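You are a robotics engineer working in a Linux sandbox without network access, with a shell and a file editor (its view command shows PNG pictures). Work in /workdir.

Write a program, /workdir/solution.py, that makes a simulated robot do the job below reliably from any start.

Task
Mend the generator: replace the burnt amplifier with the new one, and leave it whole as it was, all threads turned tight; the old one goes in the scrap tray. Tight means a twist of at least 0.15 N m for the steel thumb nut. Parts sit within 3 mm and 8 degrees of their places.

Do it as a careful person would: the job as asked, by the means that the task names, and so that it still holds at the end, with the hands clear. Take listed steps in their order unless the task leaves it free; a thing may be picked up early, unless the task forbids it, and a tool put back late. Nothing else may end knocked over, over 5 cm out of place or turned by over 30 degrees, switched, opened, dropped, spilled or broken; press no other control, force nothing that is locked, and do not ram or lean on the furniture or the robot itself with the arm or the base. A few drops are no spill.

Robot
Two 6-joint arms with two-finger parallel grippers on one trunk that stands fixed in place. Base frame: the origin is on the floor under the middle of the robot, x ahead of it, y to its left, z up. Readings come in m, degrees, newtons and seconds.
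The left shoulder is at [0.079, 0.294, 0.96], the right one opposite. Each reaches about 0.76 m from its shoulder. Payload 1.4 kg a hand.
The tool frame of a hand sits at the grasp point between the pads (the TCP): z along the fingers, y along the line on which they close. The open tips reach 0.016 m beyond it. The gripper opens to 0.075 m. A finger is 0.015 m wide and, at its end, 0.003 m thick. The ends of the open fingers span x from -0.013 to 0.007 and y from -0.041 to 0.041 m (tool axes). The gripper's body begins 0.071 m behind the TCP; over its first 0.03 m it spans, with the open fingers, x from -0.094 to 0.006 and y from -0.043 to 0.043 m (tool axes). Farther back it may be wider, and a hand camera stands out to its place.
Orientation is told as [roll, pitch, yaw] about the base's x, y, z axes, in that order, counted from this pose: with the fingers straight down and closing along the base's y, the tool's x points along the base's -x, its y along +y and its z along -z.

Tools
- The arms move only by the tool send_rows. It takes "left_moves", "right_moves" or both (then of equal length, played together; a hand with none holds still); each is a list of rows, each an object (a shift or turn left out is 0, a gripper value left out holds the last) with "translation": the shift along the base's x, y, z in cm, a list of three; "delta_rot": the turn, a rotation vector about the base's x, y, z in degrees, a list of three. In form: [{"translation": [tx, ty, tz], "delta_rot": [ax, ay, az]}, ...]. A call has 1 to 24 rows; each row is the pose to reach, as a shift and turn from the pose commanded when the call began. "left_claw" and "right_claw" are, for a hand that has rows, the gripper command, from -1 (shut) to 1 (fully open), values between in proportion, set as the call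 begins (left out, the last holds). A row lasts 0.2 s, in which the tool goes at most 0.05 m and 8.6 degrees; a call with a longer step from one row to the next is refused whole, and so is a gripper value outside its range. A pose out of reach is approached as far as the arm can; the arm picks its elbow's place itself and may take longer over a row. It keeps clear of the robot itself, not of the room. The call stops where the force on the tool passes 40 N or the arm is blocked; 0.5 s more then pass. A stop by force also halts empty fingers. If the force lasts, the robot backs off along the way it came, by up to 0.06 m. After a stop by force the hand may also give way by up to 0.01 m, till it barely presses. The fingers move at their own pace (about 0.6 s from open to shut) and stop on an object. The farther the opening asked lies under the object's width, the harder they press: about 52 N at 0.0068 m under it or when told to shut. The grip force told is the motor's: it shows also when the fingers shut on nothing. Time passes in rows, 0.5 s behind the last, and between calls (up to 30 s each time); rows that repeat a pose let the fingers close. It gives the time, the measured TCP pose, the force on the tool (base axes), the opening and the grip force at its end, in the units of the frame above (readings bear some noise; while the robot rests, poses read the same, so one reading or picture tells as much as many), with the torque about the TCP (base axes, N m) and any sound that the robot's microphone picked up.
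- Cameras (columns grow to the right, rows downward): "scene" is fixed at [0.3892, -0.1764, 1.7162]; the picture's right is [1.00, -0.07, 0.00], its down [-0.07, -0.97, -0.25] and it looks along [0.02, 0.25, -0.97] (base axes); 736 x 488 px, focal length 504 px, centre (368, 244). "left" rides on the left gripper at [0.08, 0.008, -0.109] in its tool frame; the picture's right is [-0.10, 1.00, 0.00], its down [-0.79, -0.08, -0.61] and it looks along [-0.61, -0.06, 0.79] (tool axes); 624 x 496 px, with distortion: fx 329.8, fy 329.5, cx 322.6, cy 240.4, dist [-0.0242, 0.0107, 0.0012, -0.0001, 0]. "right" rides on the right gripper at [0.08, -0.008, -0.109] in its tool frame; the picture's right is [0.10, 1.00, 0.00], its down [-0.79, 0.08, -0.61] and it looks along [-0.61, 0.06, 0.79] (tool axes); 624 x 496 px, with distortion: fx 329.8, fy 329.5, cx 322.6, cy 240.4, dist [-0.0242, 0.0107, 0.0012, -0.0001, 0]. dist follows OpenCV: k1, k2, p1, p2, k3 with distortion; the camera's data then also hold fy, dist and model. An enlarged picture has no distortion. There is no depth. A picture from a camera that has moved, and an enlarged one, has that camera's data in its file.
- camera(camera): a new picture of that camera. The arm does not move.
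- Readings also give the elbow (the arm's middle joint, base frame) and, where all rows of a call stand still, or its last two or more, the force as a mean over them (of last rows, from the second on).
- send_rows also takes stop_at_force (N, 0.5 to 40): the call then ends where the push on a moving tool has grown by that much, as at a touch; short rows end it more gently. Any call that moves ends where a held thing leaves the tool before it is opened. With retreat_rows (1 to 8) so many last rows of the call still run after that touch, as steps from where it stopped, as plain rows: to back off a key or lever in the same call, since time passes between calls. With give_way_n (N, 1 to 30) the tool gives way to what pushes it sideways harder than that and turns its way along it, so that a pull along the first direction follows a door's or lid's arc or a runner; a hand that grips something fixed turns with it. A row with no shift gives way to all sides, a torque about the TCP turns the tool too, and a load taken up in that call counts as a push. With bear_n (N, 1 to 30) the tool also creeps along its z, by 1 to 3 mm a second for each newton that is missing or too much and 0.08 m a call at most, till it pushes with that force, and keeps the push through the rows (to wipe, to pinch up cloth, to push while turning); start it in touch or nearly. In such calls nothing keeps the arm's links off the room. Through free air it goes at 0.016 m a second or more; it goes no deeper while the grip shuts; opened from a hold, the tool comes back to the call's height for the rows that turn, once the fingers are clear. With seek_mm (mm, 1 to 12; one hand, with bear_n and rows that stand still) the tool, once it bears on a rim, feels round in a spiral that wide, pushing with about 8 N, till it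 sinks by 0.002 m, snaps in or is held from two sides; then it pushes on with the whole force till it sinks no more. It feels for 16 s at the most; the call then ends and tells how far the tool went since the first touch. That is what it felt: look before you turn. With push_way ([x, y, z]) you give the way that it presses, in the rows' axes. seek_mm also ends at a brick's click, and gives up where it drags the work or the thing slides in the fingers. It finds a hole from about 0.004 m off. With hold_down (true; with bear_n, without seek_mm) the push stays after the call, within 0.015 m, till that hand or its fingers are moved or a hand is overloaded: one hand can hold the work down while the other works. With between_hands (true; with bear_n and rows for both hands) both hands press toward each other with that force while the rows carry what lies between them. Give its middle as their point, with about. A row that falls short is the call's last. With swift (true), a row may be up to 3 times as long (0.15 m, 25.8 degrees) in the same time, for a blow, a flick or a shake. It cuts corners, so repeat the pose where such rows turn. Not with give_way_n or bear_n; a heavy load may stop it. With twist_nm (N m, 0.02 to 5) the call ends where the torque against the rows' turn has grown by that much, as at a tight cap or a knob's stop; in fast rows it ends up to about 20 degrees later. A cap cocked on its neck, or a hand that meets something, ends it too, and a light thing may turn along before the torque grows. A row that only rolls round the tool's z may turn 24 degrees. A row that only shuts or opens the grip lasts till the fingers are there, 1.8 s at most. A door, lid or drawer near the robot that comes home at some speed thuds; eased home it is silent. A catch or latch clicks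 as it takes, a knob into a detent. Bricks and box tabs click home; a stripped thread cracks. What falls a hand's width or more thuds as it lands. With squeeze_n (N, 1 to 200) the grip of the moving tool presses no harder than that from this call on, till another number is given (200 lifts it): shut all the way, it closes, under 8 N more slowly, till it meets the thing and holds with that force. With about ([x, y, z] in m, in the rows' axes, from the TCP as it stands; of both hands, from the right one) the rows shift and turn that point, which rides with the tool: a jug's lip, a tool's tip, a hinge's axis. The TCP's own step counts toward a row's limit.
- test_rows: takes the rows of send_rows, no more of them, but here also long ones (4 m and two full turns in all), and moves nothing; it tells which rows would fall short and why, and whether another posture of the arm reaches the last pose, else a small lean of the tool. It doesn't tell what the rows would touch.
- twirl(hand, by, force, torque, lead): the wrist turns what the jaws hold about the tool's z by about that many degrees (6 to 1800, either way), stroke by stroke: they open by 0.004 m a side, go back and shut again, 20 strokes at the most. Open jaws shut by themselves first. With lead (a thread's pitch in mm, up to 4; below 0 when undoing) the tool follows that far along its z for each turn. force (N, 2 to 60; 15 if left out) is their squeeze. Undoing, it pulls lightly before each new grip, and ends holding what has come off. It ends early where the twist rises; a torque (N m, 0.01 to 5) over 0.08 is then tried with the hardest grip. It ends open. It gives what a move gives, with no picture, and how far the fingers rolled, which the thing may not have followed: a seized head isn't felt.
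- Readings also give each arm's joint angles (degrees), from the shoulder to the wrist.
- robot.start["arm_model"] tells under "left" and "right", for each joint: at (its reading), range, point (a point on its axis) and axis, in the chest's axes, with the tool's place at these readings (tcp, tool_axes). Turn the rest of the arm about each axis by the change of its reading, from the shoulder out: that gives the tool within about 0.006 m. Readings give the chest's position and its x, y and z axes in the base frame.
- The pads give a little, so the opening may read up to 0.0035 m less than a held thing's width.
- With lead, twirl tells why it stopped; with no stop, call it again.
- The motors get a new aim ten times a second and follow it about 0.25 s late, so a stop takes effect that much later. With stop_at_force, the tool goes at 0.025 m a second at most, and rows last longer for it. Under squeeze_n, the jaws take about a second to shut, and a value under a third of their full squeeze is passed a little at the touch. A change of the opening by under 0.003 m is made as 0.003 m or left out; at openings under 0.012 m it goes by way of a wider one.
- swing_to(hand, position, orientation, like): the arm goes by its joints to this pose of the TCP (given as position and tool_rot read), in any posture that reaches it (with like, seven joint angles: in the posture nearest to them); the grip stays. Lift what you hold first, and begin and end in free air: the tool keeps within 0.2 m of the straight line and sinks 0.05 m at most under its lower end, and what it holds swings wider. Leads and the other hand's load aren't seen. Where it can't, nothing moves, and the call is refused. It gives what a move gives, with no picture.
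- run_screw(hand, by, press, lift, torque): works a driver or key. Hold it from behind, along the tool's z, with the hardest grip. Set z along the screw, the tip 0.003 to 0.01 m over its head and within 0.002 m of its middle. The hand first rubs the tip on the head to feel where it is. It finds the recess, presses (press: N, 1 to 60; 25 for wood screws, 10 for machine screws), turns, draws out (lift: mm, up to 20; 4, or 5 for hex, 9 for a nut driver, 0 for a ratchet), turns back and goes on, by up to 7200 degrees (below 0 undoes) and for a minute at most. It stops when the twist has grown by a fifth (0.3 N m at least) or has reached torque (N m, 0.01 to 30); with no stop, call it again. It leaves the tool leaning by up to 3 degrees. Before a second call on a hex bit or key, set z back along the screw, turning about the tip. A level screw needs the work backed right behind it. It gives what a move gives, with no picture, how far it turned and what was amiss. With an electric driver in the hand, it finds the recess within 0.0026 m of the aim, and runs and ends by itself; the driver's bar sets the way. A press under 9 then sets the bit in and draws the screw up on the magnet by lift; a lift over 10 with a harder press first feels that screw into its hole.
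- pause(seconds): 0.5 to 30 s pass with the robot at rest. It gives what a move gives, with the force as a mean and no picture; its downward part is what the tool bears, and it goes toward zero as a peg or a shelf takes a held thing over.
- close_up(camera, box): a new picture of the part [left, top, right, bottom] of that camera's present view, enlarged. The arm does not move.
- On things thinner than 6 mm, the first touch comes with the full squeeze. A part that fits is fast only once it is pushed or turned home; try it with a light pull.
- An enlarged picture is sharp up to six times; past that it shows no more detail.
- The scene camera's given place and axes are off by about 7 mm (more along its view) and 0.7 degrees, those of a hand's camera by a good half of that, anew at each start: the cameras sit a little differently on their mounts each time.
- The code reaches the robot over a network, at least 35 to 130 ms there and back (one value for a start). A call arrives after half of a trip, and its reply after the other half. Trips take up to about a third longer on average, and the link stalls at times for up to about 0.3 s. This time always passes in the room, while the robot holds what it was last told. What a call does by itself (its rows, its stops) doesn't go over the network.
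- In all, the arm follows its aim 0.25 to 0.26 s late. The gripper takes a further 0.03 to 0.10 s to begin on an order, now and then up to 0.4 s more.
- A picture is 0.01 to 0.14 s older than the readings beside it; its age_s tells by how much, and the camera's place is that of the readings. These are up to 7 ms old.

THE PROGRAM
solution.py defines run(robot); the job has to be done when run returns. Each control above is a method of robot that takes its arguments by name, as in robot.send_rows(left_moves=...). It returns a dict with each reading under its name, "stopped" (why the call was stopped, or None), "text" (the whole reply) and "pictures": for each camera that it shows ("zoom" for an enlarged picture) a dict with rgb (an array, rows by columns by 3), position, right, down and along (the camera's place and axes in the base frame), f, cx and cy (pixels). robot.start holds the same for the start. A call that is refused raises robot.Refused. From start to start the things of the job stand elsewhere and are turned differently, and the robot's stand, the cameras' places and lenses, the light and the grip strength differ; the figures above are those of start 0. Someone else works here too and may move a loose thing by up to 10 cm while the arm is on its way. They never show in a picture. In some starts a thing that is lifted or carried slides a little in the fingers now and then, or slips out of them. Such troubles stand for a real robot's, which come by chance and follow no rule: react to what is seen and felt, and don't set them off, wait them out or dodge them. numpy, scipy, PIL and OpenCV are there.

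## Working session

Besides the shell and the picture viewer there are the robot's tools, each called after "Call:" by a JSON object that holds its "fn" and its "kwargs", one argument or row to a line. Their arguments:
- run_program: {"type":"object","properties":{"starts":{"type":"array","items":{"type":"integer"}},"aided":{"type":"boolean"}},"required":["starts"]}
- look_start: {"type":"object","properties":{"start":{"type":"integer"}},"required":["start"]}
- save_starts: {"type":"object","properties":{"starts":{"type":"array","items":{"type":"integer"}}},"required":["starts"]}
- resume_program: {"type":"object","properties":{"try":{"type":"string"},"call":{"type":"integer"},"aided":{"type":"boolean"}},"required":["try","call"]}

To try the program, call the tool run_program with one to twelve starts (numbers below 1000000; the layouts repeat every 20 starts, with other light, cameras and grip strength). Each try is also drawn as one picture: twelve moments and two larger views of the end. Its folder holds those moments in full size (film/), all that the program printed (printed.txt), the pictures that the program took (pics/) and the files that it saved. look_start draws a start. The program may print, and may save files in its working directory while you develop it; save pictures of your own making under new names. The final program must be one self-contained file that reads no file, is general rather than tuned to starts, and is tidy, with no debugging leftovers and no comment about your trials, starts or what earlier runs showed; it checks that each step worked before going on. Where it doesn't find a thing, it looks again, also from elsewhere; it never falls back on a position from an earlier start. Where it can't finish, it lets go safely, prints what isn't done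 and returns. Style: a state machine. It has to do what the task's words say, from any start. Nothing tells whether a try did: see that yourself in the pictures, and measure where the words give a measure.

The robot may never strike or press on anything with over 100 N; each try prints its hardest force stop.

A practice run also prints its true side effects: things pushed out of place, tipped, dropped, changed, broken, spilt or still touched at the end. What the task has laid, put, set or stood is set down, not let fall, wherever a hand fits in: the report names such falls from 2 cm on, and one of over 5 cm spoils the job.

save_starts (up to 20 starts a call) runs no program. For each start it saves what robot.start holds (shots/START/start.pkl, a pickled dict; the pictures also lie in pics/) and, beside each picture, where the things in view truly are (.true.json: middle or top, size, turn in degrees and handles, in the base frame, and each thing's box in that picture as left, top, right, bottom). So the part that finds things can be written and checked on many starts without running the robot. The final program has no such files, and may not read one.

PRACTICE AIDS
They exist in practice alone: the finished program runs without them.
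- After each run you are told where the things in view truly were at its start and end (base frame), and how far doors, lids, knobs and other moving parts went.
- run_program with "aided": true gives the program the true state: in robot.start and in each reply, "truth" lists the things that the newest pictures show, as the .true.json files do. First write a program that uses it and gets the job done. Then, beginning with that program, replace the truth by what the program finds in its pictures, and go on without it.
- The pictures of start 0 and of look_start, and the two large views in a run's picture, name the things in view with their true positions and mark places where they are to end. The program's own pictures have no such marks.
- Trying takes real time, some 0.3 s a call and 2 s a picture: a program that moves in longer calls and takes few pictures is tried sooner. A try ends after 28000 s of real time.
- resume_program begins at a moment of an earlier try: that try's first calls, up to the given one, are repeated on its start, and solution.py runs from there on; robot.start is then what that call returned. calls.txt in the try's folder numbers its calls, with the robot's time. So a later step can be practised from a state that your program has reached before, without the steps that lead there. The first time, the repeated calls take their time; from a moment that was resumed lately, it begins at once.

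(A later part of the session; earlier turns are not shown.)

Call:
{"fn": "run_program", "kwargs": {
  "starts": [1012,1013,1014,1015,1016,1017,1018,1019,1025,1026,1030,1045]
}}

```text
start 1012: the program ran to its end; ended at 1129 s after 536 calls; force stops 0; side effects: none; picture: runs/061_start1012/film.png
truly, at the start (base frame, m): generator cover middle [0.407, 0.088, 0.79], turned -45.0 degrees; amplifier middle [0.547, 0.011, 0.756], turned -57.0 degrees; steel thumb nut middle [0.385, 0.149, 0.792], turned -45.0 degrees; steel thumb nut middle [0.467, 0.067, 0.792], turned -45.0 degrees; ribbed knob middle [0.366, 0.09, 0.794], turned -45.0 degrees; ribbed knob middle [0.408, 0.047, 0.794], turned -45.0 degrees; scrap tray top [0.566, -0.117, 0.75], turned 25.0 degrees; generator case middle [0.407, 0.088, 0.771], turned -45.0 degrees; repair work board middle [0.421, 0.103, 0.747], turned -45.0 degrees; scrap tray middle [0.566, -0.117, 0.758], turned -155.0 degrees; generator leaflet middle [0.619, 0.343, 0.873], turned -51.0 degrees
truly, at the end (base frame, m): generator cover middle [0.407, 0.089, 0.79], turned -45.0 degrees; steel thumb nut middle [0.386, 0.15, 0.792], turned 98.0 degrees; steel thumb nut middle [0.468, 0.068, 0.792], turned -24.0 degrees; ribbed knob middle [0.366, 0.091, 0.794], turned -46.0 degrees; ribbed knob middle [0.409, 0.048, 0.794], turned -45.0 degrees; burnt amplifier middle [0.565, -0.124, 0.76], turned 85.0 degrees; scrap tray top [0.566, -0.117, 0.75], turned 25.0 degrees; folded club t-shirt middle [0.232, 0.567, 0.771], turned -44.0 degrees; folded club t-shirt middle [0.235, 0.576, 0.75], turned -46.0 degrees; generator leaflet middle [0.619, 0.343, 0.873], turned -51.0 degrees
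Trouble in 'plug in the new amplifier': no hand can get at the new amplifier.
The generator is mended.

start 1013: the program ran to its end; ended at 1123 s after 540 calls; force stops 0; side effects: none; picture: runs/061_start1013/film.png
truly, at the start (base frame, m): generator cover middle [0.442, 0.124, 0.79], turned -45.0 degrees; amplifier middle [0.313, 0.11, 0.756], turned 93.0 degrees; steel thumb nut middle [0.421, 0.185, 0.792], turned -45.0 degrees; steel thumb nut middle [0.503, 0.103, 0.792], turned -45.0 degrees; ribbed knob middle [0.401, 0.125, 0.794], turned -45.0 degrees; ribbed knob middle [0.443, 0.083, 0.794], turned -45.0 degrees; scrap tray top [0.651, -0.028, 0.75], turned 135.0 degrees; generator case middle [0.442, 0.124, 0.771], turned -45.0 degrees; repair work board middle [0.456, 0.138, 0.747], turned -45.0 degrees; generator leaflet middle [0.659, 0.345, 0.873], turned -41.0 degrees; folded club t-shirt middle [0.267, 0.602, 0.771], turned -44.0 degrees; folded club t-shirt middle [0.27, 0.612, 0.75], turned -46.0 degrees; scrap tray middle [0.651, -0.028, 0.758], turned -45.0 degrees
truly, at the end (base frame, m): generator cover middle [0.451, 0.127, 0.79], turned -44.0 degrees; steel thumb nut middle [0.428, 0.188, 0.792], turned -33.0 degrees; steel thumb nut middle [0.512, 0.107, 0.792], turned -10.0 degrees; ribbed knob middle [0.41, 0.128, 0.794], turned -45.0 degrees; ribbed knob middle [0.453, 0.086, 0.794], turned -44.0 degrees; burnt amplifier middle [0.639, -0.034, 0.76], turned -165.0 degrees; scrap tray top [0.651, -0.028, 0.75], turned 135.0 degrees; folded club t-shirt middle [0.267, 0.602, 0.771], turned -44.0 degrees; folded club t-shirt middle [0.27, 0.612, 0.75], turned -46.0 degrees
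The generator is mended.

start 1014: the program ran to its end; ended at 1095 s after 537 calls; force stops 0; side effects: none; picture: runs/061_start1014/film.png
truly, at the start (base frame, m): generator cover middle [0.301, 0.124, 0.79], turned -45.0 degrees; amplifier middle [0.43, -0.061, 0.756], turned 115.0 degrees; steel thumb nut middle [0.279, 0.185, 0.792], turned -45.0 degrees; steel thumb nut middle [0.361, 0.103, 0.792], turned -45.0 degrees; ribbed knob middle [0.26, 0.125, 0.794], turned -45.0 degrees; ribbed knob middle [0.302, 0.083, 0.794], turned -45.0 degrees; scrap tray top [0.472, 0.087, 0.75], turned 61.0 degrees; generator case middle [0.301, 0.124, 0.771], turned -45.0 degrees; repair work board middle [0.315, 0.138, 0.747], turned -45.0 degrees; scrap tray middle [0.472, 0.087, 0.758], turned -119.0 degrees; generator leaflet middle [0.553, 0.35, 0.873], turned -56.0 degrees
truly, at the end (base frame, m): generator cover middle [0.302, 0.124, 0.79], turned -46.0 degrees; steel thumb nut middle [0.362, 0.102, 0.792], turned -36.0 degrees; ribbed knob middle [0.261, 0.127, 0.794], turned -45.0 degrees; ribbed knob middle [0.302, 0.083, 0.794], turned -46.0 degrees; burnt amplifier middle [0.472, 0.087, 0.76], turned 62.0 degrees; scrap tray top [0.472, 0.087, 0.75], turned 62.0 degrees; folded club t-shirt middle [0.125, 0.602, 0.771], turned -44.0 degrees; folded club t-shirt middle [0.128, 0.612, 0.75], turned -46.0 degrees; generator leaflet middle [0.553, 0.35, 0.873], turned -56.0 degrees; repair work board middle [0.315, 0.138, 0.747], turned -45.0 degrees
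Trouble in 'put the cover on': the left arm stopped: stopped in row 5 (left hand): the held thing left the tool; the commanded pose is now the measured one.
Trouble in 'put the cover on': the left arm stopped: stopped in row 11 (left hand): the held thing left the tool; the commanded pose is now the measured one.
The generator is mended.

start 1015: the program ran to its end; ended at 1184 s after 591 calls; force stops 0; side effects: none; picture: runs/061_start1015/film.png
truly, at the start (base frame, m): generator cover middle [0.407, 0.088, 0.79], turned -45.0 degrees; amplifier middle [0.543, 0.113, 0.756], turned 109.0 degrees; steel thumb nut middle [0.385, 0.149, 0.792], turned -45.0 degrees; steel thumb nut middle [0.467, 0.067, 0.792], turned -45.0 degrees; ribbed knob middle [0.366, 0.09, 0.794], turned -45.0 degrees; ribbed knob middle [0.408, 0.047, 0.794], turned -45.0 degrees; scrap tray top [0.615, -0.064, 0.75], turned 135.0 degrees; generator case middle [0.407, 0.088, 0.771], turned -45.0 degrees; repair work board middle [0.421, 0.103, 0.747], turned -45.0 degrees; generator leaflet middle [0.652, 0.261, 0.873], turned -46.0 degrees; scrap tray middle [0.615, -0.064, 0.758], turned -45.0 degrees; folded club t-shirt middle [0.232, 0.567, 0.771], turned -44.0 degrees
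truly, at the end (base frame, m): generator cover middle [0.412, 0.089, 0.79], turned -44.0 degrees; steel thumb nut middle [0.39, 0.15, 0.792], turned 8.0 degrees; steel thumb nut middle [0.473, 0.069, 0.792], turned -59.0 degrees; ribbed knob middle [0.371, 0.09, 0.794], turned -46.0 degrees; ribbed knob middle [0.414, 0.049, 0.794], turned -45.0 degrees; burnt amplifier middle [0.603, -0.07, 0.76], turned -164.0 degrees; scrap tray top [0.615, -0.064, 0.75], turned 135.0 degrees; folded club t-shirt middle [0.232, 0.567, 0.771], turned -44.0 degrees; folded club t-shirt middle [0.235, 0.576, 0.75], turned -46.0 degrees
Trouble in 'lay the burnt amplifier in the scrap tray': the burnt amplifier has been moved.
The generator is mended.

start 1016: the program ran to its end; ended at 585 s after 257 calls; force stops 0; side effects: tg case was pushed out of place; picture: runs/061_start1016/film.png
truly, at the start (base frame, m): generator cover middle [0.477, 0.018, 0.79], turned -45.0 degrees; amplifier middle [0.431, 0.157, 0.756], turned -30.0 degrees; steel thumb nut middle [0.456, 0.078, 0.792], turned -45.0 degrees; steel thumb nut middle [0.538, -0.004, 0.792], turned -45.0 degrees; ribbed knob middle [0.436, 0.019, 0.794], turned -45.0 degrees; ribbed knob middle [0.479, -0.023, 0.794], turned -45.0 degrees; scrap tray top [0.635, -0.041, 0.75], turned -4.0 degrees; generator case middle [0.477, 0.018, 0.771], turned -45.0 degrees; repair work board middle [0.491, 0.032, 0.747], turned -45.0 degrees; scrap tray middle [0.635, -0.041, 0.758], turned 176.0 degrees; folded club t-shirt middle [0.302, 0.496, 0.771], turned -44.0 degrees; generator leaflet middle [0.668, 0.26, 0.873], turned -44.0 degrees; folded club t-shirt middle [0.305, 0.506, 0.75],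 turned -46.0 degrees
truly, at the end (base frame, m): generator cover middle [0.298, 0.216, 0.754], turned 45.0 degrees; amplifier middle [0.431, 0.157, 0.756], turned -29.0 degrees; steel thumb nut middle [0.496, 0.173, 0.753], turned 7.0 degrees; steel thumb nut middle [0.328, 0.032, 0.753], turned 110.0 degrees; ribbed knob middle [0.498, 0.112, 0.754], turned 45.0 degrees; ribbed knob middle [0.452, -0.017, 0.754], turned -106.0 degrees; burnt amplifier middle [0.626, -0.045, 0.76], turned -154.0 degrees; scrap tray top [0.635, -0.041, 0.75], turned -4.0 degrees; folded club t-shirt middle [0.302, 0.496, 0.771], turned -44.0 degrees; folded club t-shirt middle [0.305, 0.506, 0.75], turned -46.0 degrees
Trouble in 'plug in the new amplifier': no hand can get at the new amplifier.
Trouble in 'plug in the new amplifier': no hand can get at the new amplifier.
Trouble in 'plug in the new amplifier': no hand can get at the new amplifier.
Trouble in 'plug in the new amplifier': no hand can get at the new amplifier.
Trouble in 'plug in the new amplifier': no hand can get at the new amplifier.
Trouble in 'plug in the new amplifier': no hand can get at the new amplifier.
Not done: plug in the new amplifier; put the cover on; turn the nuts on tight; push the knobs on; put the generator back in its place.

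start 1017: the program ran to its end; ended at 976 s after 485 calls; force stops 0; side effects: none; picture: runs/061_start1017/film.png
truly, at the start (base frame, m): generator cover middle [0.301, 0.124, 0.79], turned -45.0 degrees; amplifier middle [0.351, 0.216, 0.756], turned -50.0 degrees; steel thumb nut middle [0.279, 0.185, 0.792], turned -45.0 degrees; steel thumb nut middle [0.361, 0.103, 0.792], turned -45.0 degrees; ribbed knob middle [0.26, 0.125, 0.794], turned -45.0 degrees; ribbed knob middle [0.302, 0.083, 0.794], turned -45.0 degrees; scrap tray top [0.337, -0.087, 0.75], turned 119.0 degrees; scrap tray middle [0.337, -0.087, 0.758], turned -61.0 degrees; generator case middle [0.301, 0.124, 0.771], turned -45.0 degrees; repair work board middle [0.315, 0.138, 0.747], turned -45.0 degrees; generator leaflet middle [0.483, 0.409, 0.873], turned -50.0 degrees; folded club t-shirt middle [0.125, 0.602, 0.771], turned -44.0 degrees
truly, at the end (base frame, m): generator cover middle [0.301, 0.124, 0.79], turned -45.0 degrees; steel thumb nut middle [0.28, 0.186, 0.792], turned 47.0 degrees; steel thumb nut middle [0.362, 0.104, 0.792], turned 12.0 degrees; ribbed knob middle [0.26, 0.126, 0.794], turned -45.0 degrees; ribbed knob middle [0.303, 0.084, 0.794], turned -46.0 degrees; burnt amplifier middle [0.334, -0.085, 0.76], turned -60.0 degrees; scrap tray top [0.337, -0.087, 0.75], turned 119.0 degrees; folded club t-shirt middle [0.125, 0.602, 0.771], turned -44.0 degrees; folded club t-shirt middle [0.128, 0.612, 0.75], turned -46.0 degrees; generator leaflet middle [0.483, 0.409, 0.873], turned -50.0 degrees; generator case middle [0.301, 0.125, 0.771], turned -45.0 degrees; repair work board middle [0.315, 0.138, 0.747], turned -45.0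 degrees; scrap tray middle [0.337, -0.087, 0.758], turned -61.0 degrees
Trouble in 'put the cover on': the cover has been moved.
The generator is mended.

start 1018: the program ran to its end; ended at 1014 s after 507 calls; force stops 0; side effects: none; picture: runs/061_start1018/film.png
truly, at the start (base frame, m): generator cover middle [0.407, 0.088, 0.79], turned -45.0 degrees; amplifier middle [0.506, 0.14, 0.756], turned -153.0 degrees; steel thumb nut middle [0.385, 0.149, 0.792], turned -45.0 degrees; steel thumb nut middle [0.467, 0.067, 0.792], turned -45.0 degrees; ribbed knob middle [0.366, 0.09, 0.794], turned -45.0 degrees; ribbed knob middle [0.408, 0.047, 0.794], turned -45.0 degrees; scrap tray top [0.615, -0.064, 0.75], turned 135.0 degrees; generator case middle [0.407, 0.088, 0.771], turned -45.0 degrees; repair work board middle [0.421, 0.103, 0.747], turned -45.0 degrees; generator leaflet middle [0.661, 0.303, 0.873], turned -48.0 degrees; scrap tray middle [0.615, -0.064, 0.758], turned -45.0 degrees; folded club t-shirt middle [0.232, 0.567, 0.771], turned -44.0 degrees
truly, at the end (base frame, m): generator cover middle [0.407, 0.088, 0.79], turned -45.0 degrees; steel thumb nut middle [0.386, 0.15, 0.792], turned -23.0 degrees; steel thumb nut middle [0.468, 0.067, 0.792], turned -52.0 degrees; ribbed knob middle [0.366, 0.09, 0.794], turned -45.0 degrees; ribbed knob middle [0.408, 0.048, 0.794], turned -45.0 degrees; burnt amplifier middle [0.603, -0.068, 0.76], turned -165.0 degrees; scrap tray top [0.615, -0.064, 0.75], turned 135.0 degrees; folded club t-shirt middle [0.232, 0.567, 0.771], turned -44.0 degrees; folded club t-shirt middle [0.235, 0.576, 0.75], turned -46.0 degrees; generator case middle [0.407, 0.089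, 0.771], turned -45.0 degrees
The generator is mended.

start 1019: the program ran to its end; ended at 1117 s after 533 calls; force stops 0; side effects: none; picture: runs/061_start1019/film.png
truly, at the start (base frame, m): generator cover middle [0.407, 0.088, 0.79], turned -45.0 degrees; amplifier middle [0.266, 0.081, 0.756], turned 150.0 degrees; steel thumb nut middle [0.385, 0.149, 0.792], turned -45.0 degrees; steel thumb nut middle [0.467, 0.067, 0.792], turned -45.0 degrees; ribbed knob middle [0.366, 0.09, 0.794], turned -45.0 degrees; ribbed knob middle [0.408, 0.047, 0.794], turned -45.0 degrees; scrap tray top [0.615, -0.064, 0.75], turned 135.0 degrees; generator case middle [0.407, 0.088, 0.771], turned -45.0 degrees; repair work board middle [0.421, 0.103, 0.747], turned -45.0 degrees; generator leaflet middle [0.626, 0.329, 0.873], turned -54.0 degrees; scrap tray middle [0.615, -0.064, 0.758], turned -45.0 degrees; folded club t-shirt middle [0.232, 0.567, 0.771], turned -44.0 degrees
truly, at the end (base frame, m): generator cover middle [0.413, 0.095, 0.79], turned -45.0 degrees; steel thumb nut middle [0.391, 0.155, 0.792], turned -112.0 degrees; steel thumb nut middle [0.474, 0.074, 0.792], turned 123.0 degrees; ribbed knob middle [0.372, 0.095, 0.794], turned -45.0 degrees; ribbed knob middle [0.415, 0.053, 0.794], turned -45.0 degrees; burnt amplifier middle [0.609, -0.067, 0.76], turned -135.0 degrees; scrap tray top [0.615, -0.064, 0.75], turned 135.0 degrees; folded club t-shirt middle [0.232, 0.567, 0.771], turned -44.0 degrees; folded club t-shirt middle [0.235, 0.576, 0.75], turned -46.0 degrees
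The generator is mended.

start 1025: the program ran to its end; ended at 1112 s after 535 calls; force stops 0; side effects: none; picture: runs/061_start1025/film.png
truly, at the start (base frame, m): generator cover middle [0.407, 0.018, 0.79], turned -45.0 degrees; amplifier middle [0.464, -0.147, 0.756], turned -36.0 degrees; steel thumb nut middle [0.385, 0.078, 0.792], turned -45.0 degrees; steel thumb nut middle [0.467, -0.004, 0.792], turned -45.0 degrees; ribbed knob middle [0.366, 0.019, 0.794], turned -45.0 degrees; ribbed knob middle [0.408, -0.023, 0.794], turned -45.0 degrees; scrap tray top [0.615, -0.134, 0.75], turned 135.0 degrees; generator case middle [0.407, 0.018, 0.771], turned -45.0 degrees; repair work board middle [0.421, 0.032, 0.747], turned -45.0 degrees; scrap tray middle [0.615, -0.134, 0.758], turned -45.0 degrees; generator leaflet middle [0.619, 0.282, 0.873], turned -41.0 degrees; folded club t-shirt middle [0.232, 0.496, 0.771], turned -44.0 degrees; folded club t-shirt middle [0.235, 0.506, 0.75], turned -46.0 degrees
truly, at the end (base frame, m): generator cover middle [0.404, 0.024, 0.79], turned -45.0 degrees; steel thumb nut middle [0.384, 0.085, 0.792], turned 12.0 degrees; steel thumb nut middle [0.466, 0.002, 0.792], turned -30.0 degrees; ribbed knob middle [0.364, 0.025, 0.794], turned -48.0 degrees; ribbed knob middle [0.406, -0.017, 0.794], turned -45.0 degrees; burnt amplifier middle [0.605, -0.135, 0.76], turned -163.0 degrees; scrap tray top [0.615, -0.134, 0.75], turned 135.0 degrees; folded club t-shirt middle [0.232, 0.496, 0.771], turned -44.0 degrees; folded club t-shirt middle [0.235, 0.506, 0.75], turned -46.0 degrees
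The generator is mended.

start 1026: the program ran to its end; ended at 1056 s after 518 calls; force stops 0; side effects: none; picture: runs/061_start1026/film.png
truly, at the start (base frame, m): generator cover middle [0.477, 0.018, 0.79], turned -45.0 degrees; amplifier middle [0.474, -0.141, 0.756], turned -130.0 degrees; steel thumb nut middle [0.456, 0.078, 0.792], turned -45.0 degrees; steel thumb nut middle [0.538, -0.004, 0.792], turned -45.0 degrees; ribbed knob middle [0.436, 0.019, 0.794], turned -45.0 degrees; ribbed knob middle [0.479, -0.023, 0.794], turned -45.0 degrees; scrap tray top [0.615, -0.181, 0.75], turned -94.0 degrees; generator case middle [0.477, 0.018, 0.771], turned -45.0 degrees; repair work board middle [0.491, 0.032, 0.747], turned -45.0 degrees; scrap tray middle [0.615, -0.181, 0.758], turned 86.0 degrees; generator leaflet middle [0.614, 0.296, 0.873], turned -44.0 degrees; folded club t-shirt middle [0.302, 0.496, 0.771], turned -44.0 degrees; folded club t-shirt middle [0.305, 0.506, 0.75], turned -46.0 degrees
truly, at the end (base frame, m): generator cover middle [0.482, 0.023, 0.79], turned -44.0 degrees; steel thumb nut middle [0.46, 0.083, 0.792], turned 12.0 degrees; steel thumb nut middle [0.542, 0.002, 0.792], turned -52.0 degrees; ribbed knob middle [0.44, 0.024, 0.794], turned -45.0 degrees; ribbed knob middle [0.483, -0.018, 0.794], turned -43.0 degrees; burnt amplifier middle [0.608, -0.183, 0.76], turned -152.0 degrees; scrap tray top [0.615, -0.181, 0.75], turned -94.0 degrees; folded club t-shirt middle [0.302, 0.496, 0.771], turned -44.0 degrees; folded club t-shirt middle [0.305, 0.506, 0.75], turned -46.0 degrees
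The generator is mended.

start 1030: the program ran to its end; ended at 1221 s after 595 calls; force stops 0; side effects: none; picture: runs/061_start1030/film.png
truly, at the start (base frame, m): generator cover middle [0.407, 0.018, 0.79], turned -45.0 degrees; amplifier middle [0.537, 0.067, 0.756], turned 171.0 degrees; steel thumb nut middle [0.385, 0.078, 0.792], turned -45.0 degrees; steel thumb nut middle [0.467, -0.004, 0.792], turned -45.0 degrees; ribbed knob middle [0.366, 0.019, 0.794], turned -45.0 degrees; ribbed knob middle [0.408, -0.023, 0.794], turned -45.0 degrees; scrap tray top [0.615, -0.134, 0.75], turned 135.0 degrees; generator case middle [0.407, 0.018, 0.771], turned -45.0 degrees; repair work board middle [0.421, 0.032, 0.747], turned -45.0 degrees; scrap tray middle [0.615, -0.134, 0.758], turned -45.0 degrees
truly, at the end (base frame, m): generator cover middle [0.41, 0.031, 0.79], turned -46.0 degrees; steel thumb nut middle [0.389, 0.091, 0.792], turned -13.0 degrees; steel thumb nut middle [0.471, 0.008, 0.792], turned 76.0 degrees; ribbed knob middle [0.369, 0.032, 0.794], turned -45.0 degrees; ribbed knob middle [0.411, -0.011, 0.794], turned -47.0 degrees; burnt amplifier middle [0.605, -0.136, 0.76], turned -164.0 degrees; scrap tray top [0.615, -0.134, 0.75], turned 135.0 degrees; folded club t-shirt middle [0.232, 0.496, 0.771], turned -44.0 degrees; folded club t-shirt middle [0.235, 0.506, 0.75], turned -46.0 degrees
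The generator is mended.

start 1045: the program ran to its end; ended at 1151 s after 547 calls; force stops 0; side effects: none; picture: runs/061_start1045/film.png
truly, at the start (base frame, m): generator cover middle [0.407, 0.018, 0.79], turned -45.0 degrees; amplifier middle [0.464, -0.147, 0.756], turned -36.0 degrees; steel thumb nut middle [0.385, 0.078, 0.792], turned -45.0 degrees; steel thumb nut middle [0.467, -0.004, 0.792], turned -45.0 degrees; ribbed knob middle [0.366, 0.019, 0.794], turned -45.0 degrees; ribbed knob middle [0.408, -0.023, 0.794], turned -45.0 degrees; scrap tray top [0.615, -0.134, 0.75], turned 135.0 degrees; generator case middle [0.407, 0.018, 0.771], turned -45.0 degrees; repair work board middle [0.421, 0.032, 0.747], turned -45.0 degrees; scrap tray middle [0.615, -0.134, 0.758], turned -45.0 degrees; generator leaflet middle [0.619, 0.282, 0.873], turned -41.0 degrees
truly, at the end (base frame, m): generator cover middle [0.418, 0.027, 0.79], turned -45.0 degrees; steel thumb nut middle [0.396, 0.087, 0.792], turned -9.0 degrees; steel thumb nut middle [0.479, 0.006, 0.792], turned 144.0 degrees; ribbed knob middle [0.377, 0.027, 0.794], turned -45.0 degrees; ribbed knob middle [0.42, -0.014, 0.794], turned -44.0 degrees; burnt amplifier middle [0.605, -0.137, 0.76], turned -163.0 degrees; scrap tray top [0.615, -0.134, 0.75], turned 135.0 degrees; folded club t-shirt middle [0.232, 0.496, 0.771], turned -44.0 degrees; folded club t-shirt middle [0.235, 0.506, 0.75], turned -46.0 degrees
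The generator is mended.
```

```bash
cd /workdir; grep -v "!!\|stroke\|sight " runs/061_start1016/log.txt | cut -c1-170 | head -110; echo; grep -B8 -A22 "PRINT Trouble" runs/061_start1012/log.txt | cut -c1-170; grep WEAK runs/061_*/log.txt | cut -c10-160
```

```text
#0       0s ===== SURVEY
#0       0s find generator
#2       0s  measure: generator False m=0.20 s=1.00 G[727.5 130.1 -17.3  -1.2  -0.  -41.1] d[  2.   10.1 -17.3]
#3       0s  measure: generator True m=0.97 s=1.00 G[ 0.  -0.   0.   0.3  0.2  0. ] d[ 1.7 -2.   3.3]
#20     34s measure: scrap tray True m=0.91 s=0.70 G[171.5  79.4 -27.5   1.4   2.1 130.8] d[ 25.2  -7.5 -27.5]
#21     34s measure: new amplifier True m=0.76 s=1.00 G[-131.5   64.7   -0.6    0.     0.4   15.9] d[ 0.1  0.1 -0.6]
#29     50s ===== DRAW_NEAR
#29     50s shift_generator G[-118  -10    0]y0l0
#29     50s  taking: left yaw-90 lean0
#34     61s  shut_on: hand[-0.2 13.2 56.8] y-90 l0 F[-4.   2.4 -0.3] Mz0.02 op46.5
#43     84s  generator moved [-0.2 -0.4  0. ]
#43     84s ===== PULL_KNOBS
#43     84s take pitch knob
#43     84s  taking: left yaw30 lean0
#43     84s  taking: left yaw30 lean0
#51    103s  shut_on: hand[-30.  -27.4  60. ] y30 l0 F[ 1.9 -0.6 -0.8] Mz0.03 op20.8 part[0.  0.5 0. ] tilt[0.1 0. ] y0.1
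#51    103s  pull_out L
#52    104s   TUG pitch knob [ 1.5 -3.3 16. ] [-0.2  1.5 -2.2]
#56    112s lay L G[63 90  0]y90l0
#58    114s  regard: True m=1.00 s=1.00 grip[-0.3 -0.1 20.4] tilt[0.  0.1] moved[ 0.2  0.2 -0.4  0.  -0.1  0. ]
#61    120s take volume knob
#61    120s  taking: left yaw-15 lean0
#61    120s  taking: left yaw-15 lean0
#68    136s  shut_on: hand[ 30.1 -28.5  59.4] y-15 l0 F[ 2.8 -1.3  0.5] Mz-0.03 op20.8 part[ 0.4 -0.6  0.2] tilt[0.1 0.1] y0.1
#68    136s  pull_out L
#69    137s   TUG volume knob [ 3.7 -2.4 18.5] [-0.5 -1.3 -1.6]
#73    146s lay L G[121 -34   0]y-60l0
#75    148s  regard: True m=1.00 s=1.00 grip[-0.5 -0.1 19.5] tilt[ 0.3 -0.1] moved[-0.2 -0.1 -0.3 -0.3  0.1 -0. ]
#78    154s ===== UNDO_NUTS
#78    154s unscrew left nut
#83    165s  shut_on: hand[-57.8  29.4  59.4] y-98 l0 F[ 2.2 -0.9  0.2] Mz-0.05 op23.8 part[0.1 0.1 0.4] tilt[-0.2  0.1] y-98.1
#121   268s  pull_out L
#125   279s lay L G[ 17 135   0]y-0l0
#127   282s  regard: True m=0.72 s=0.76 grip[ 0.9 -0.1 19.9] tilt[ 0.  -0.3] moved[-0.1 -0.   0.1  0.2 -0.2  0. ]
#130   288s ===== unscrew right nut
#130   288s unscrew right nut
#137   303s  shut_on: hand[58.5 27.  58.8] y-101 l0 F[ 0.9 -0.6  0.6] Mz-0.03 op23.8 part[ 0.6 -0.1  0.7] tilt[0.1 0.1] y-101.0
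#181   421s  ease: miss[-4.7  1.6 -1.2] sag[-1.1  0.7  1.  -0.2 -0.3  0. ] F[-2.   0.7  0.1]
#185   433s  pull_out L
#189   444s lay L G[ -3 -92   0]y-0l0
#191   446s  regard: True m=0.70 s=0.76 grip[-0.3 -0.  18.8] tilt[-0.4 -0.5] moved[ 0.2 -0.2 -0.3  0.6 -0.   0. ]
#194   452s ===== LIFT_COVER
#194   452s taking: left yaw15 lean0
#196   457s vacant True G[-151   -3    0]y90l0 struck 25
#196   457s take cover
#196   457s  taking: left yaw15 lean0
#196   457s  taking: left yaw15 lean0
#202   471s  shut_on: hand[ 0.7 13.  58. ] y15 l0 F[-0.5  0.  -0.8] Mz0.00 op47.2 part[ 0.1 -0.3 -0. ] tilt[-0.2  0.2] y0.1
#202   471s  pull_out L
#206   480s vacant True G[-151   20    0]y90l0 struck 1
#206   480s lay L G[-151   20    0]y90l0
#208   482s  regard: True m=1.00 s=0.75 grip[  4.3 -11.6  21.7] tilt[-0.  -0.3] moved[-0.9  0.3  0.4  0.1  0.3  0.6]
#211   488s ===== SCRAP_AMPLIFIER
#212   492s inspect R scrap tray
#215   496s  measure: scrap tray True m=1.00 s=1.00 G[267.9  80.2  -0.8  -0.1  -0.4  41.1] d[ 8.2  7.2 -0.8]
#215   496s take burnt amplifier .
#215   496s  taking: left yaw-0 lean0
#216   503s  taking: left yaw-0 lean0
#223   518s  shut_on: hand[-0.1 14.6 39. ] y-0 l0 F[-3.7  2.2  2. ] Mz-0.10 op23.1 part[-0.5 -1.5 -0.2] tilt[0.  0.3] y-0.2
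#223   518s  pull_out L
#224   519s   TUG burnt amplifier [0.1 0.5 2.1] [-1.8  0.5 -7.8]
#228   527s lay L G[-71 -93   0]y-0l0
#230   529s  regard: True m=0.92 s=0.89 grip[ 0.1 -0.1 26.4] tilt[-0.1  0. ] moved[ 0.1 -0.3  0.   0.   0.1 -0.1]
#233   535s take burnt amplifier .
#233   535s  taking: right yaw180 lean14
#234   540s  inspect R burnt amplifier
#237   545s   measure: burnt amplifier True m=0.86 s=1.00 G[-73.4 -88.1   0.4   0.2   0.1   1.3] d[0.2 1.  0.4]
#237   545s  taking: right yaw180 lean14
#240   551s  measure: burnt amplifier True m=0.95 s=1.00 G[-72.7 -86.9   0.8   0.    0.3   1.4] d[1.2 0.3 0.4]
#241   554s  ease: miss[2.6 3.8 0.1] sag[ 1.3  1.9  0.1 -0.  -0.   0.1] F[-1.1 -0.3 -0.5]
#244   560s  measure: burnt amplifier True m=0.95 s=1.00 G[-73.  -87.1   0.5  -0.1   0.5   1.4] d[-0.3  0.1 -0.4]
#245   561s  shut_on: hand[-69.1 -87.2  28. ] y-179 l14 F[-0.9 -1.9 -0.8] Mz0.00 op22.8
#245   561s lay R G[268  80  11]y-109l22
#248   568s  regard: True m=0.72 s=0.98 grip[ 2.7 -0.  27.7] tilt[-13.1   0.4] moved[ 0.5  0.2 -0.1 -0.1 -0.9  0.1]
#251   575s inspect R scrap tray
#254   577s  measure: scrap tray True m=1.00 s=1.00 G[266.9  80.1   0.8   0.1  -0.3  41.3] d[8.8 5.9 0.8]
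#256   577s measure: burnt amplifier True m=0.84 s=1.00 G[263.4  71.    3.8  -0.1  -0.4  71.2] d[ 1.4  0.4 -0.2]
#256   577s ===== FIT_AMPLIFIER
#256   577s fit_part new amplifier
#256   577s  insert new amplifier
#256   577s   take new amplifier .
#256   577s PRINT Trouble in 'plug in the new amplifier': no hand can get at the new amplifier.
#256   577s ===== FIT_AMPLIFIER
#256   577s fit_part new amplifier
#256   577s  insert new amplifier
#256   577s   take new amplifier .
#256   577s PRINT Trouble in 'plug in the new amplifier': no hand can get at the new amplifier.
#256   577s ===== FIT_AMPLIFIER
#256   577s fit_part new amplifier
#256   577s  insert new amplifier
#256   577s   take new amplifier .
#256   577s PRINT Trouble in 'plug in the new amplifier': no hand can get at the new amplifier.
#256   577s ===== FIT_AMPLIFIER
#256   577s fit_part new amplifier
#256   577s  insert new amplifier
#256   577s   take new amplifier .
#256   577s PRINT Trouble in 'plug in the new amplifier': no hand can get at the new amplifier.
#256   577s ===== FIT_AMPLIFIER
#256   577s fit_part new amplifier
#256   577s  insert new amplifier
#256   577s   take new amplifier .
#256   577s PRINT Trouble in 'plug in the new amplifier': no hand can get at the new amplifier.
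#256   577s ===== FIT_AMPLIFIER
#256   577s fit_part new amplifier
#256   577s  insert new amplifier
#256   577s   take new amplifier .
#256   577s PRINT Trouble in 'plug in the new amplifier': no hand can get at the new amplifier.
#257   584s PRINT Not done: plug in the new amplifier; put the cover on; turn the nuts on tight; push the knobs on; put the generator back in its place.
#257   584s ===== END

#236   536s measure: burnt amplifier True m=0.86 s=1.00 G[260.7 -36.7   3.8  -0.8  -0.1 130. ] d[-0.3  1.8 -0.2]
#236   536s ===== FIT_AMPLIFIER
#236   536s fit_part new amplifier
#236   536s  insert new amplifier
#236   536s   take new amplifier .
#236   536s    taking: right yaw-178 lean16
#236   536s    inspect R new amplifier
#239   539s     measure: new amplifier True m=0.75 s=1.00 G[152.9  43.7  -0.4   0.1  -0.1 -11.4] d[ 0.4  0.4 -0.4]
#239   539s PRINT Trouble in 'plug in the new amplifier': no hand can get at the new amplifier.
#239   539s ===== FIT_AMPLIFIER
#239   539s fit_part new amplifier
#239   539s  insert new amplifier
#239   539s   take new amplifier .
#239   539s    taking: left yaw3 lean22
#240   545s    inspect L new amplifier
#243   550s     measure: new amplifier True m=0.97 s=1.00 G[155.8  43.    0.4   0.2  -0.2 -11.5] d[1.1 0.8 0.4]
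#243   550s    taking: left yaw3 lean22
#245   554s    measure: new amplifier True m=1.00 s=1.00 G[155.9  43.9   0.7   0.1  -0.5 -11.6] d[0.7 0.6 0.2]
#246   558s    ease: miss[-2.8 -0.2 -4.2] sag[ 0.3 -0.7 -1.1 -0.  -0.   0. ] F[ 2.  -1.6  0.1]
#249   564s    measure: new amplifier True m=0.98 s=1.00 G[155.5  43.2   0.8   0.   -0.5 -11.7] d[-0.7 -0.2  0.1]
#250   566s    ease: miss[ 2.2 -1.   3.8] sag[ 2.8 -0.9  2.6 -0.2 -0.3 -0. ] F[-1.5  1.  -0.5]
#253   572s    shut_on: hand[147.9  44.7  29.3] y-9 l22 F[-4.1  2.8 -0.3] Mz0.01 op23.2
#255   577s   lay L G[ 60 -91   0]y0l0
#257   579s    regard: True m=0.84 s=0.95 grip[ 1.3 -0.5 29.1] tilt[-19.6   1.5] moved[-0.1 -0.7 -0.5 -1.8  0.4  0.1]
#260   585s   take new amplifier .
#260   585s    taking: left yaw-0 lean0
#260   585s    inspect L new amplifier
#263   588s     measure: new amplifier True m=0.96 s=1.00 G[ 56.9 -89.9  -0.3  -0.2   0.   -0.2] d[-0.6  0.5 -0.3]
#263   588s    taking: left yaw-0 lean0
#265   592s    measure: new amplifier True m=0.95 s=1.00 G[ 56.1 -90.5   0.2  -0.2  -0.1  -0.4] d[-1.   0.2  0.5]
#268   599s    measure: new amplifier True m=0.98 s=1.00 G[ 56.3 -90.8   0.2  -0.2   0.1  -0.3] d[-0.1 -0.4 -0. ]
start1013/log.txt:#413   863s  WEAK first m=0.80 s=0.52 wider m=0.81 s=0.52 [ 0.1 -0.  -0.1 -0.  -0.1 -0. ]
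start1013/log.txt:#425   889s  WEAK first m=0.79 s=0.63 wider m=0.78 s=0.63 [ 0. -0.  0.  0. -0.  0.]
start1013/log.txt:#433   911s  WEAK first m=0.79 s=0.63 wider m=0.82 s=0.63 [ 0.2 -0.1  0.1  0.1 -0.1  0. ]
start1013/log.txt:#437   922s  WEAK first m=0.79 s=0.63 wider m=0.78 s=0.63 [ 0. -0.  0.  0. -0.  0.]
start1013/log.txt:#442   935s  WEAK first m=0.77 s=0.63 wider m=0.81 s=0.63 [ 0. -0.  0.  0. -0.  0.]
start1013/log.txt:#464   992s  WEAK first m=0.79 s=0.51 wider m=0.79 s=0.51 [-0.1 -0.   0.  -0.   0.1  0. ]
start1013/log.txt:#471  1004s  WEAK first m=0.79 s=0.59 wider m=0.79 s=0.59 [ 0.1  0.  -0.1 -0.  -0.1 -0. ]
start1013/log.txt:#531  1100s  WEAK first m=0.79 s=0.70 wider m=0.79 s=0.70 [ 0.  0.  0.  0. -0.  0.]
start1014/log.txt:#220   475s   WEAK first m=0.77 s=0.71 wider m=0.94 s=0.65 [-1.8  1.7  0.  -0.2  0.1  0. ]
start1014/log.txt:#430   874s  WEAK first m=0.75 s=0.53 wider m=0.80 s=0.52 [ 0.5 -0.5 -0.1 -0.4 -0.9  0.5]
start1014/log.txt:#436   886s  WEAK first m=0.78 s=0.70 wider m=0.78 s=0.70 [ 0. -0.  0.  0. -0.  0.]
start1014/log.txt:#440   897s  WEAK first m=0.76 s=0.68 wider m=0.80 s=0.68 [ 0.2 -0.   0.1  0.1 -0.1  0. ]
start1014/log.txt:#462   955s  WEAK first m=0.76 s=0.68 wider m=0.76 s=0.68 [ 0.  0.  0.  0. -0. -0.]
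start1014/log.txt:#466   966s  WEAK first m=0.75 s=0.67 wider m=0.75 s=0.67 [-0.1 -0.  -0.  -0.   0.1  0. ]
start1014/log.txt:#470   977s  WEAK first m=0.71 s=0.67 wider m=0.72 s=0.67 [-0.1 -0.  -0.  -0.1  0.1  0. ]
start1014/log.txt:#474   992s  WEAK first m=0.78 s=0.67 wider m=0.78 s=0.67 [-0.  0. -0. -0.  0. -0.]
start1014/log.txt:#478  1000s  WEAK first m=0.69 s=0.54 wider m=0.73 s=0.54 [-0.5 -0.5  0.9 -0.1  0.8  0.3]
start1014/log.txt:#486  1013s  WEAK first m=0.78 s=0.52 wider m=0.78 s=0.53 [-0. -0.  0. -0.  0.  0.]
start1014/log.txt:#497  1031s   WEAK first m=0.77 s=0.79 wider m=0.79 s=0.79 [ 0.2  0.1 -0.1  0.1 -0.2  0. ]
start1014/log.txt:#500  1035s   WEAK first m=0.77 s=0.78 wider m=0.77 s=0.78 [-0. -0.  0. -0.  0. -0.]
start1014/log.txt:#502  1038s   WEAK first m=0.77 s=0.80 wider m=0.78 s=0.80 [ 0.  0.  0.  0. -0. -0.]
start1014/log.txt:#505  1043s   WEAK first m=0.75 s=0.60 wider m=0.73 s=0.60 [-0.  -0.1  0.  -0.   0.1  0. ]
start1015/log.txt:#394   815s  WEAK first m=0.79 s=0.68 wider m=0.79 s=0.68 [ 0. -0.  0. -0. -0. -0.]
start1017/log.txt:#293   598s  WEAK first m=0.77 s=0.69 wider m=0.78 s=0.70 [ 0.6  2.7 -3.4  1.  -0.2  0.3]
start1017/log.txt:#297   609s  WEAK first m=0.78 s=0.68 wider m=0.78 s=0.68 [ 0.  -0.1  0.  -0.  -0.  -0. ]
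start1017/log.txt:#301   619s  WEAK first m=0.79 s=0.69 wider m=0.78 s=0.69 [ 0.   0.  -0.1  0.1  0.   0. ]
start1017/log.txt:#305   630s  WEAK first m=0.76 s=0.68 wider m=0.77 s=0.68 [ 0.  -0.1  0.1 -0.1 -0.1 -0.1]
start1017/log.txt:#309   640s  WEAK first m=0.77 s=0.67 wider m=0.77 s=0.67 [ 0.  0. -0.  0. -0.  0.]
start1018/log.txt:#336   691s  WEAK first m=0.77 s=0.69 wider m=0.78 s=0.69 [-0.  -0.   0.  -0.1 -0.  -0. ]
start1019/log.txt:#333   700s  WEAK first m=0.75 s=0.68 wider m=0.75 s=0.68 [ 0.  -0.1  0.1 -0.1 -0.1 -0.1]
start1019/log.txt:#337   711s  WEAK first m=0.70 s=0.69 wider m=0.70 s=0.69 [ 0.  -0.1  0.2 -0.1 -0.1 -0.1]
start1019/log.txt:#341   722s  WEAK first m=0.72 s=0.68 wider m=0.73 s=0.68 [ 0.  0. -0.  0. -0. -0.]
start1019/log.txt:#345   732s  WEAK first m=0.75 s=0.69 wider m=0.75 s=0.69 [-0.  -0.   0.1 -0.  -0.1 -0. ]
start1019/log.txt:#349   743s  WEAK first m=0.73 s=0.68 wider m=0.74 s=0.68 [-0.  0. -0.  0.  0.  0.]
start1019/log.txt:#353   754s  WEAK first m=0.74 s=0.69 wider m=0.74 s=0.69 [-0. -0.  0. -0. -0. -0.]
start1019/log.txt:#357   765s  WEAK first m=0.73 s=0.68 wider m=0.72 s=0.68 [-0.  -0.1  0.1 -0.1 -0.1 -0.1]
start1019/log.txt:#361   776s  WEAK first m=0.73 s=0.69 wider m=0.74 s=0.69 [ 0.  0. -0.  0. -0.  0.]
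start1019/log.txt:#365   787s  WEAK first m=0.74 s=0.68 wider m=0.73 s=0.68 [ 0.   0.1 -0.1  0.1  0.   0. ]
start1019/log.txt:#369   800s  WEAK first m=0.75 s=0.68 wider m=0.75 s=0.68 [ 0.  -0.   0.1 -0.  -0.1 -0.1]
start1019/log.txt:#521  1085s  WEAK first m=0.71 s=0.83 wider m=0.72 s=0.83 [-0. -0. -0. -0.  0.  0.]
start1019/log.txt:#524  1092s  WEAK first m=0.69 s=0.70 wider m=0.70 s=0.70 [-0. -0.  0. -0. -0. -0.]
start1025/log.txt:#204   458s  WEAK first m=0.71 s=0.76 wider m=0.99 s=0.75 [ 1.7  0.2  2.2 -1.4 -0.5  0.4]
start1025/log.txt:#326   684s  WEAK first m=0.80 s=0.69 wider m=0.80 s=0.69 [ 0. -0.  0. -0. -0. -0.]
start1025/log.txt:#330   696s  WEAK first m=0.79 s=0.68 wider m=0.79 s=0.68 [ 0.  -0.1  0.1 -0.1 -0.1 -0. ]
start1025/log.txt:#334   707s  WEAK first m=0.78 s=0.68 wider m=0.78 s=0.68 [ 0. -0.  0.  0. -0. -0.]
start1025/log.txt:#412   864s  WEAK first m=0.78 s=0.70 wider m=0.80 s=0.70 [ 0.1  0.   0.   0.1 -0.1 -0. ]
start1025/log.txt:#429   908s  WEAK first m=0.76 s=0.68 wider m=0.77 s=0.68 [ 0.2  0.   0.   0.2 -0.2  0. ]
start1025/log.txt:#442   941s  WEAK first m=0.74 s=0.67 wider m=0.74 s=0.67 [ 0.   0.1 -0.1 -0.  -0.1 -0. ]
start1025/log.txt:#450   954s  WEAK first m=0.79 s=0.55 wider m=0.81 s=0.54 [-0.1  0.1  0.1  0.2  0.1  0.1]
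start1026/log.txt:#205   452s  WEAK first m=0.63 s=0.69 wider m=0.97 s=0.69 [ 1.6  0.1  2.3 -1.6 -0.9  0.9]
start1026/log.txt:#302   623s  WEAK first m=0.75 s=0.68 wider m=0.75 s=0.68 [ 0.  -0.2  0.2 -0.2 -0.1 -0.1]
start1026/log.txt:#306   634s  WEAK first m=0.74 s=0.67 wider m=0.74 s=0.67 [ 0.  -0.1  0.1 -0.1 -0.1 -0.1]
start1026/log.txt:#310   645s  WEAK first m=0.74 s=0.67 wider m=0.74 s=0.67 [ 0. -0.  0. -0. -0. -0.]
start1026/log.txt:#314   656s  WEAK first m=0.72 s=0.67 wider m=0.75 s=0.66 [-0.1 -0.8  1.  -0.6 -0.6 -0.6]
start1026/log.txt:#318   666s  WEAK first m=0.73 s=0.67 wider m=0.73 s=0.67 [ 0.  -0.5  0.5 -0.3 -0.4 -0.3]
start1026/log.txt:#322   678s  WEAK first m=0.73 s=0.67 wider m=0.73 s=0.67 [-0.1 -0.8  1.  -0.7 -0.7 -0.6]
start1026/log.txt:#326   689s  WEAK first m=0.71 s=0.67 wider m=0.73 s=0.66 [-0.2 -1.8  2.2 -1.3 -1.3 -1.3]
start1026/log.txt:#330   700s  WEAK first m=0.75 s=0.66 wider m=0.74 s=0.66 [-0.2 -1.9  2.2 -1.3 -1.2 -1.3]
start1026/log.txt:#334   712s  WEAK first m=0.74 s=0.66 wider m=0.75 s=0.66 [-0.2 -1.9  2.3 -1.3 -1.4 -1.4]
start1026/log.txt:#338   724s  WEAK first m=0.76 s=0.66 wider m=0.74 s=0.66 [-0.2 -2.   2.5 -1.4 -1.5 -1.4]
start1026/log.txt:#506  1023s  WEAK first m=0.71 s=0.79 wider m=0.72 s=0.79 [-0.1 -0.1  0.1 -0.   0.1 -0. ]
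start1026/log.txt:#508  1028s  WEAK first m=0.69 s=0.71 wider m=0.70 s=0.71 [ 0.   0.   0.   0.1 -0.   0. ]
start1030/log.txt:#209   471s  WEAK first m=0.74 s=0.60 wider m=0.74 s=0.60 [ 0.1  0.1  0.1  0.1 -0.2  0. ]
start1030/log.txt:#362   749s  WEAK first m=0.73 s=0.73 wider m=0.73 s=0.73 [ 0.  0. -0.  0. -0. -0.]
start1030/log.txt:#364   754s  WEAK first m=0.71 s=0.67 wider m=0.71 s=0.67 [-0.1 -0.9  1.1 -0.7 -0.6 -0.6]
start1030/log.txt:#368   764s  WEAK first m=0.70 s=0.67 wider m=0.72 s=0.67 [-0.3 -2.6  3.  -1.7 -1.8 -1.8]
start1030/log.txt:#372   775s  WEAK first m=0.71 s=0.67 wider m=0.72 s=0.67 [-0.3 -2.4  2.8 -1.7 -1.7 -1.7]
start1030/log.txt:#376   785s  WEAK first m=0.72 s=0.67 wider m=0.73 s=0.67 [-0.3 -2.1  2.5 -1.6 -1.6 -1.6]
start1030/log.txt:#380   796s  WEAK first m=0.68 s=0.67 wider m=0.69 s=0.67 [-0.3 -2.1  2.5 -1.5 -1.6 -1.6]
start1030/log.txt:#384   806s  WEAK first m=0.66 s=0.67 wider m=0.70 s=0.66 [-0.3 -2.4  2.7 -1.7 -1.6 -1.6]
start1030/log.txt:#388   817s  WEAK first m=0.67 s=0.67 wider m=0.67 s=0.67 [-0.3 -1.9  2.2 -1.4 -1.4 -1.4]
start1030/log.txt:#392   828s  WEAK first m=0.63 s=0.67 wider m=0.66 s=0.66 [-0.2 -2.4  2.7 -1.7 -1.8 -1.7]
start1030/log.txt:#396   839s  WEAK first m=0.67 s=0.67 wider m=0.66 s=0.67 [-0.4 -2.   2.4 -1.6 -1.6 -1.6]
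start1030/log.txt:#401   854s  WEAK first m=0.65 s=0.66 wider m=0.65 s=0.66 [-0.4 -2.3  2.8 -1.6 -1.6 -1.7]
start1030/log.txt:#405   862s  WEAK first m=0.73 s=0.84 wider m=0.73 s=0.84 [-0.  -0.  -0.  -0.1  0.1 -0. ]
start1030/log.txt:#472   970s  WEAK first m=0.78 s=0.77 wider m=0.78 s=0.77 [-0. -0.  0. -0.  0.  0.]
start1030/log.txt:#476   981s  WEAK first m=0.78 s=0.78 wider m=0.79 s=0.78 [ 0.  0. -0.  0. -0.  0.]
start1030/log.txt:#484  1002s  WEAK first m=0.76 s=0.77 wider m=0.76 s=0.77 [-0.  0. -0.  0. -0.  0.]
start1030/log.txt:#488  1013s  WEAK first m=0.76 s=0.76 wider m=0.75 s=0.76 [ 0.  0.  0.  0. -0. -0.]
start1030/log.txt:#492  1024s  WEAK first m=0.77 s=0.77 wider m=0.78 s=0.77 [ 0.  0.  0.  0. -0.  0.]
start1030/log.txt:#496  1034s  WEAK first m=0.79 s=0.79 wider m=0.81 s=0.79 [ 0.  0. -0.  0. -0.  0.]
start1030/log.txt:#502  1052s  WEAK first m=0.79 s=0.77 wider m=0.79 s=0.77 [ 0.  0. -0.  0. -0.  0.]
start1030/log.txt:#571  1160s  WEAK first m=0.69 s=0.77 wider m=0.69 s=0.77 [ 0.   0.1  0.   0.1 -0.  -0. ]
start1030/log.txt:#574  1167s  WEAK first m=0.62 s=0.70 wider m=0.63 s=0.70 [-0. -0.  0. -0. -0.  0.]
start1030/log.txt:#584  1191s  WEAK first m=0.74 s=0.82 wider m=0.75 s=0.82 [-0. -0.  0. -0.  0.  0.]
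start1030/log.txt:#586  1196s  WEAK first m=0.63 s=0.69 wider m=0.63 s=0.69 [-0.   0.1  0.1  0.1  0.  -0. ]
start1045/log.txt:#205   475s  WEAK first m=0.64 s=0.78 wider m=0.98 s=0.76 [ 2.9  2.2  6.5  0.1 -0.4  0.1]
start1045/log.txt:#254   569s   WEAK first m=0.50 s=0.81 wider m=0.99 s=0.81 [-3.8 -4.4 -0.6 -0.4 -0.2 -0. ]
start1045/log.txt:#306   662s  WEAK first m=0.75 s=0.71 wider m=0.75 s=0.71 [-0. -0.  0. -0.  0.  0.]
start1045/log.txt:#311   676s  WEAK first m=0.74 s=0.68 wider m=0.74 s=0.69 [ 0.  -0.1  0.1 -0.1 -0.1 -0.1]
start1045/log.txt:#315   687s  WEAK first m=0.76 s=0.69 wider m=0.76 s=0.69 [-0.  0. -0.  0.  0.  0.]
start1045/log.txt:#319   698s  WEAK first m=0.75 s=0.68 wider m=0.75 s=0.68 [ 0. -0.  0. -0. -0. -0.]
start1045/log.txt:#323   709s  WEAK first m=0.73 s=0.69 wider m=0.73 s=0.69 [ 0.  0. -0.  0.  0.  0.]
start1045/log.txt:#327   720s  WEAK first m=0.74 s=0.68 wider m=0.74 s=0.68 [-0.  -0.1  0.2 -0.1 -0.1 -0.1]
start1045/log.txt:#331   732s  WEAK first m=0.72 s=0.68 wider m=0.72 s=0.68 [-0.2 -1.5  1.9 -1.2 -1.  -1.1]
start1045/log.txt:#335   743s  WEAK first m=0.74 s=0.68 wider m=0.71 s=0.68 [-0.3 -1.7  2.1 -1.4 -1.3 -1.4]
start1045/log.txt:#339   754s  WEAK first m=0.72 s=0.70 wider m=0.71 s=0.68 [-0.3 -2.1  2.6 -1.6 -1.5 -1.5]
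start1045/log.txt:#344   770s  WEAK first m=0.75 s=0.68 wider m=0.75 s=0.68 [-0.4 -2.1  2.6 -1.6 -1.5 -1.5]
start1045/log.txt:#538  1125s  WEAK first m=0.78 s=0.70 wider m=0.79 s=0.70 [-0.  0.  0.  0.  0.  0.]
```

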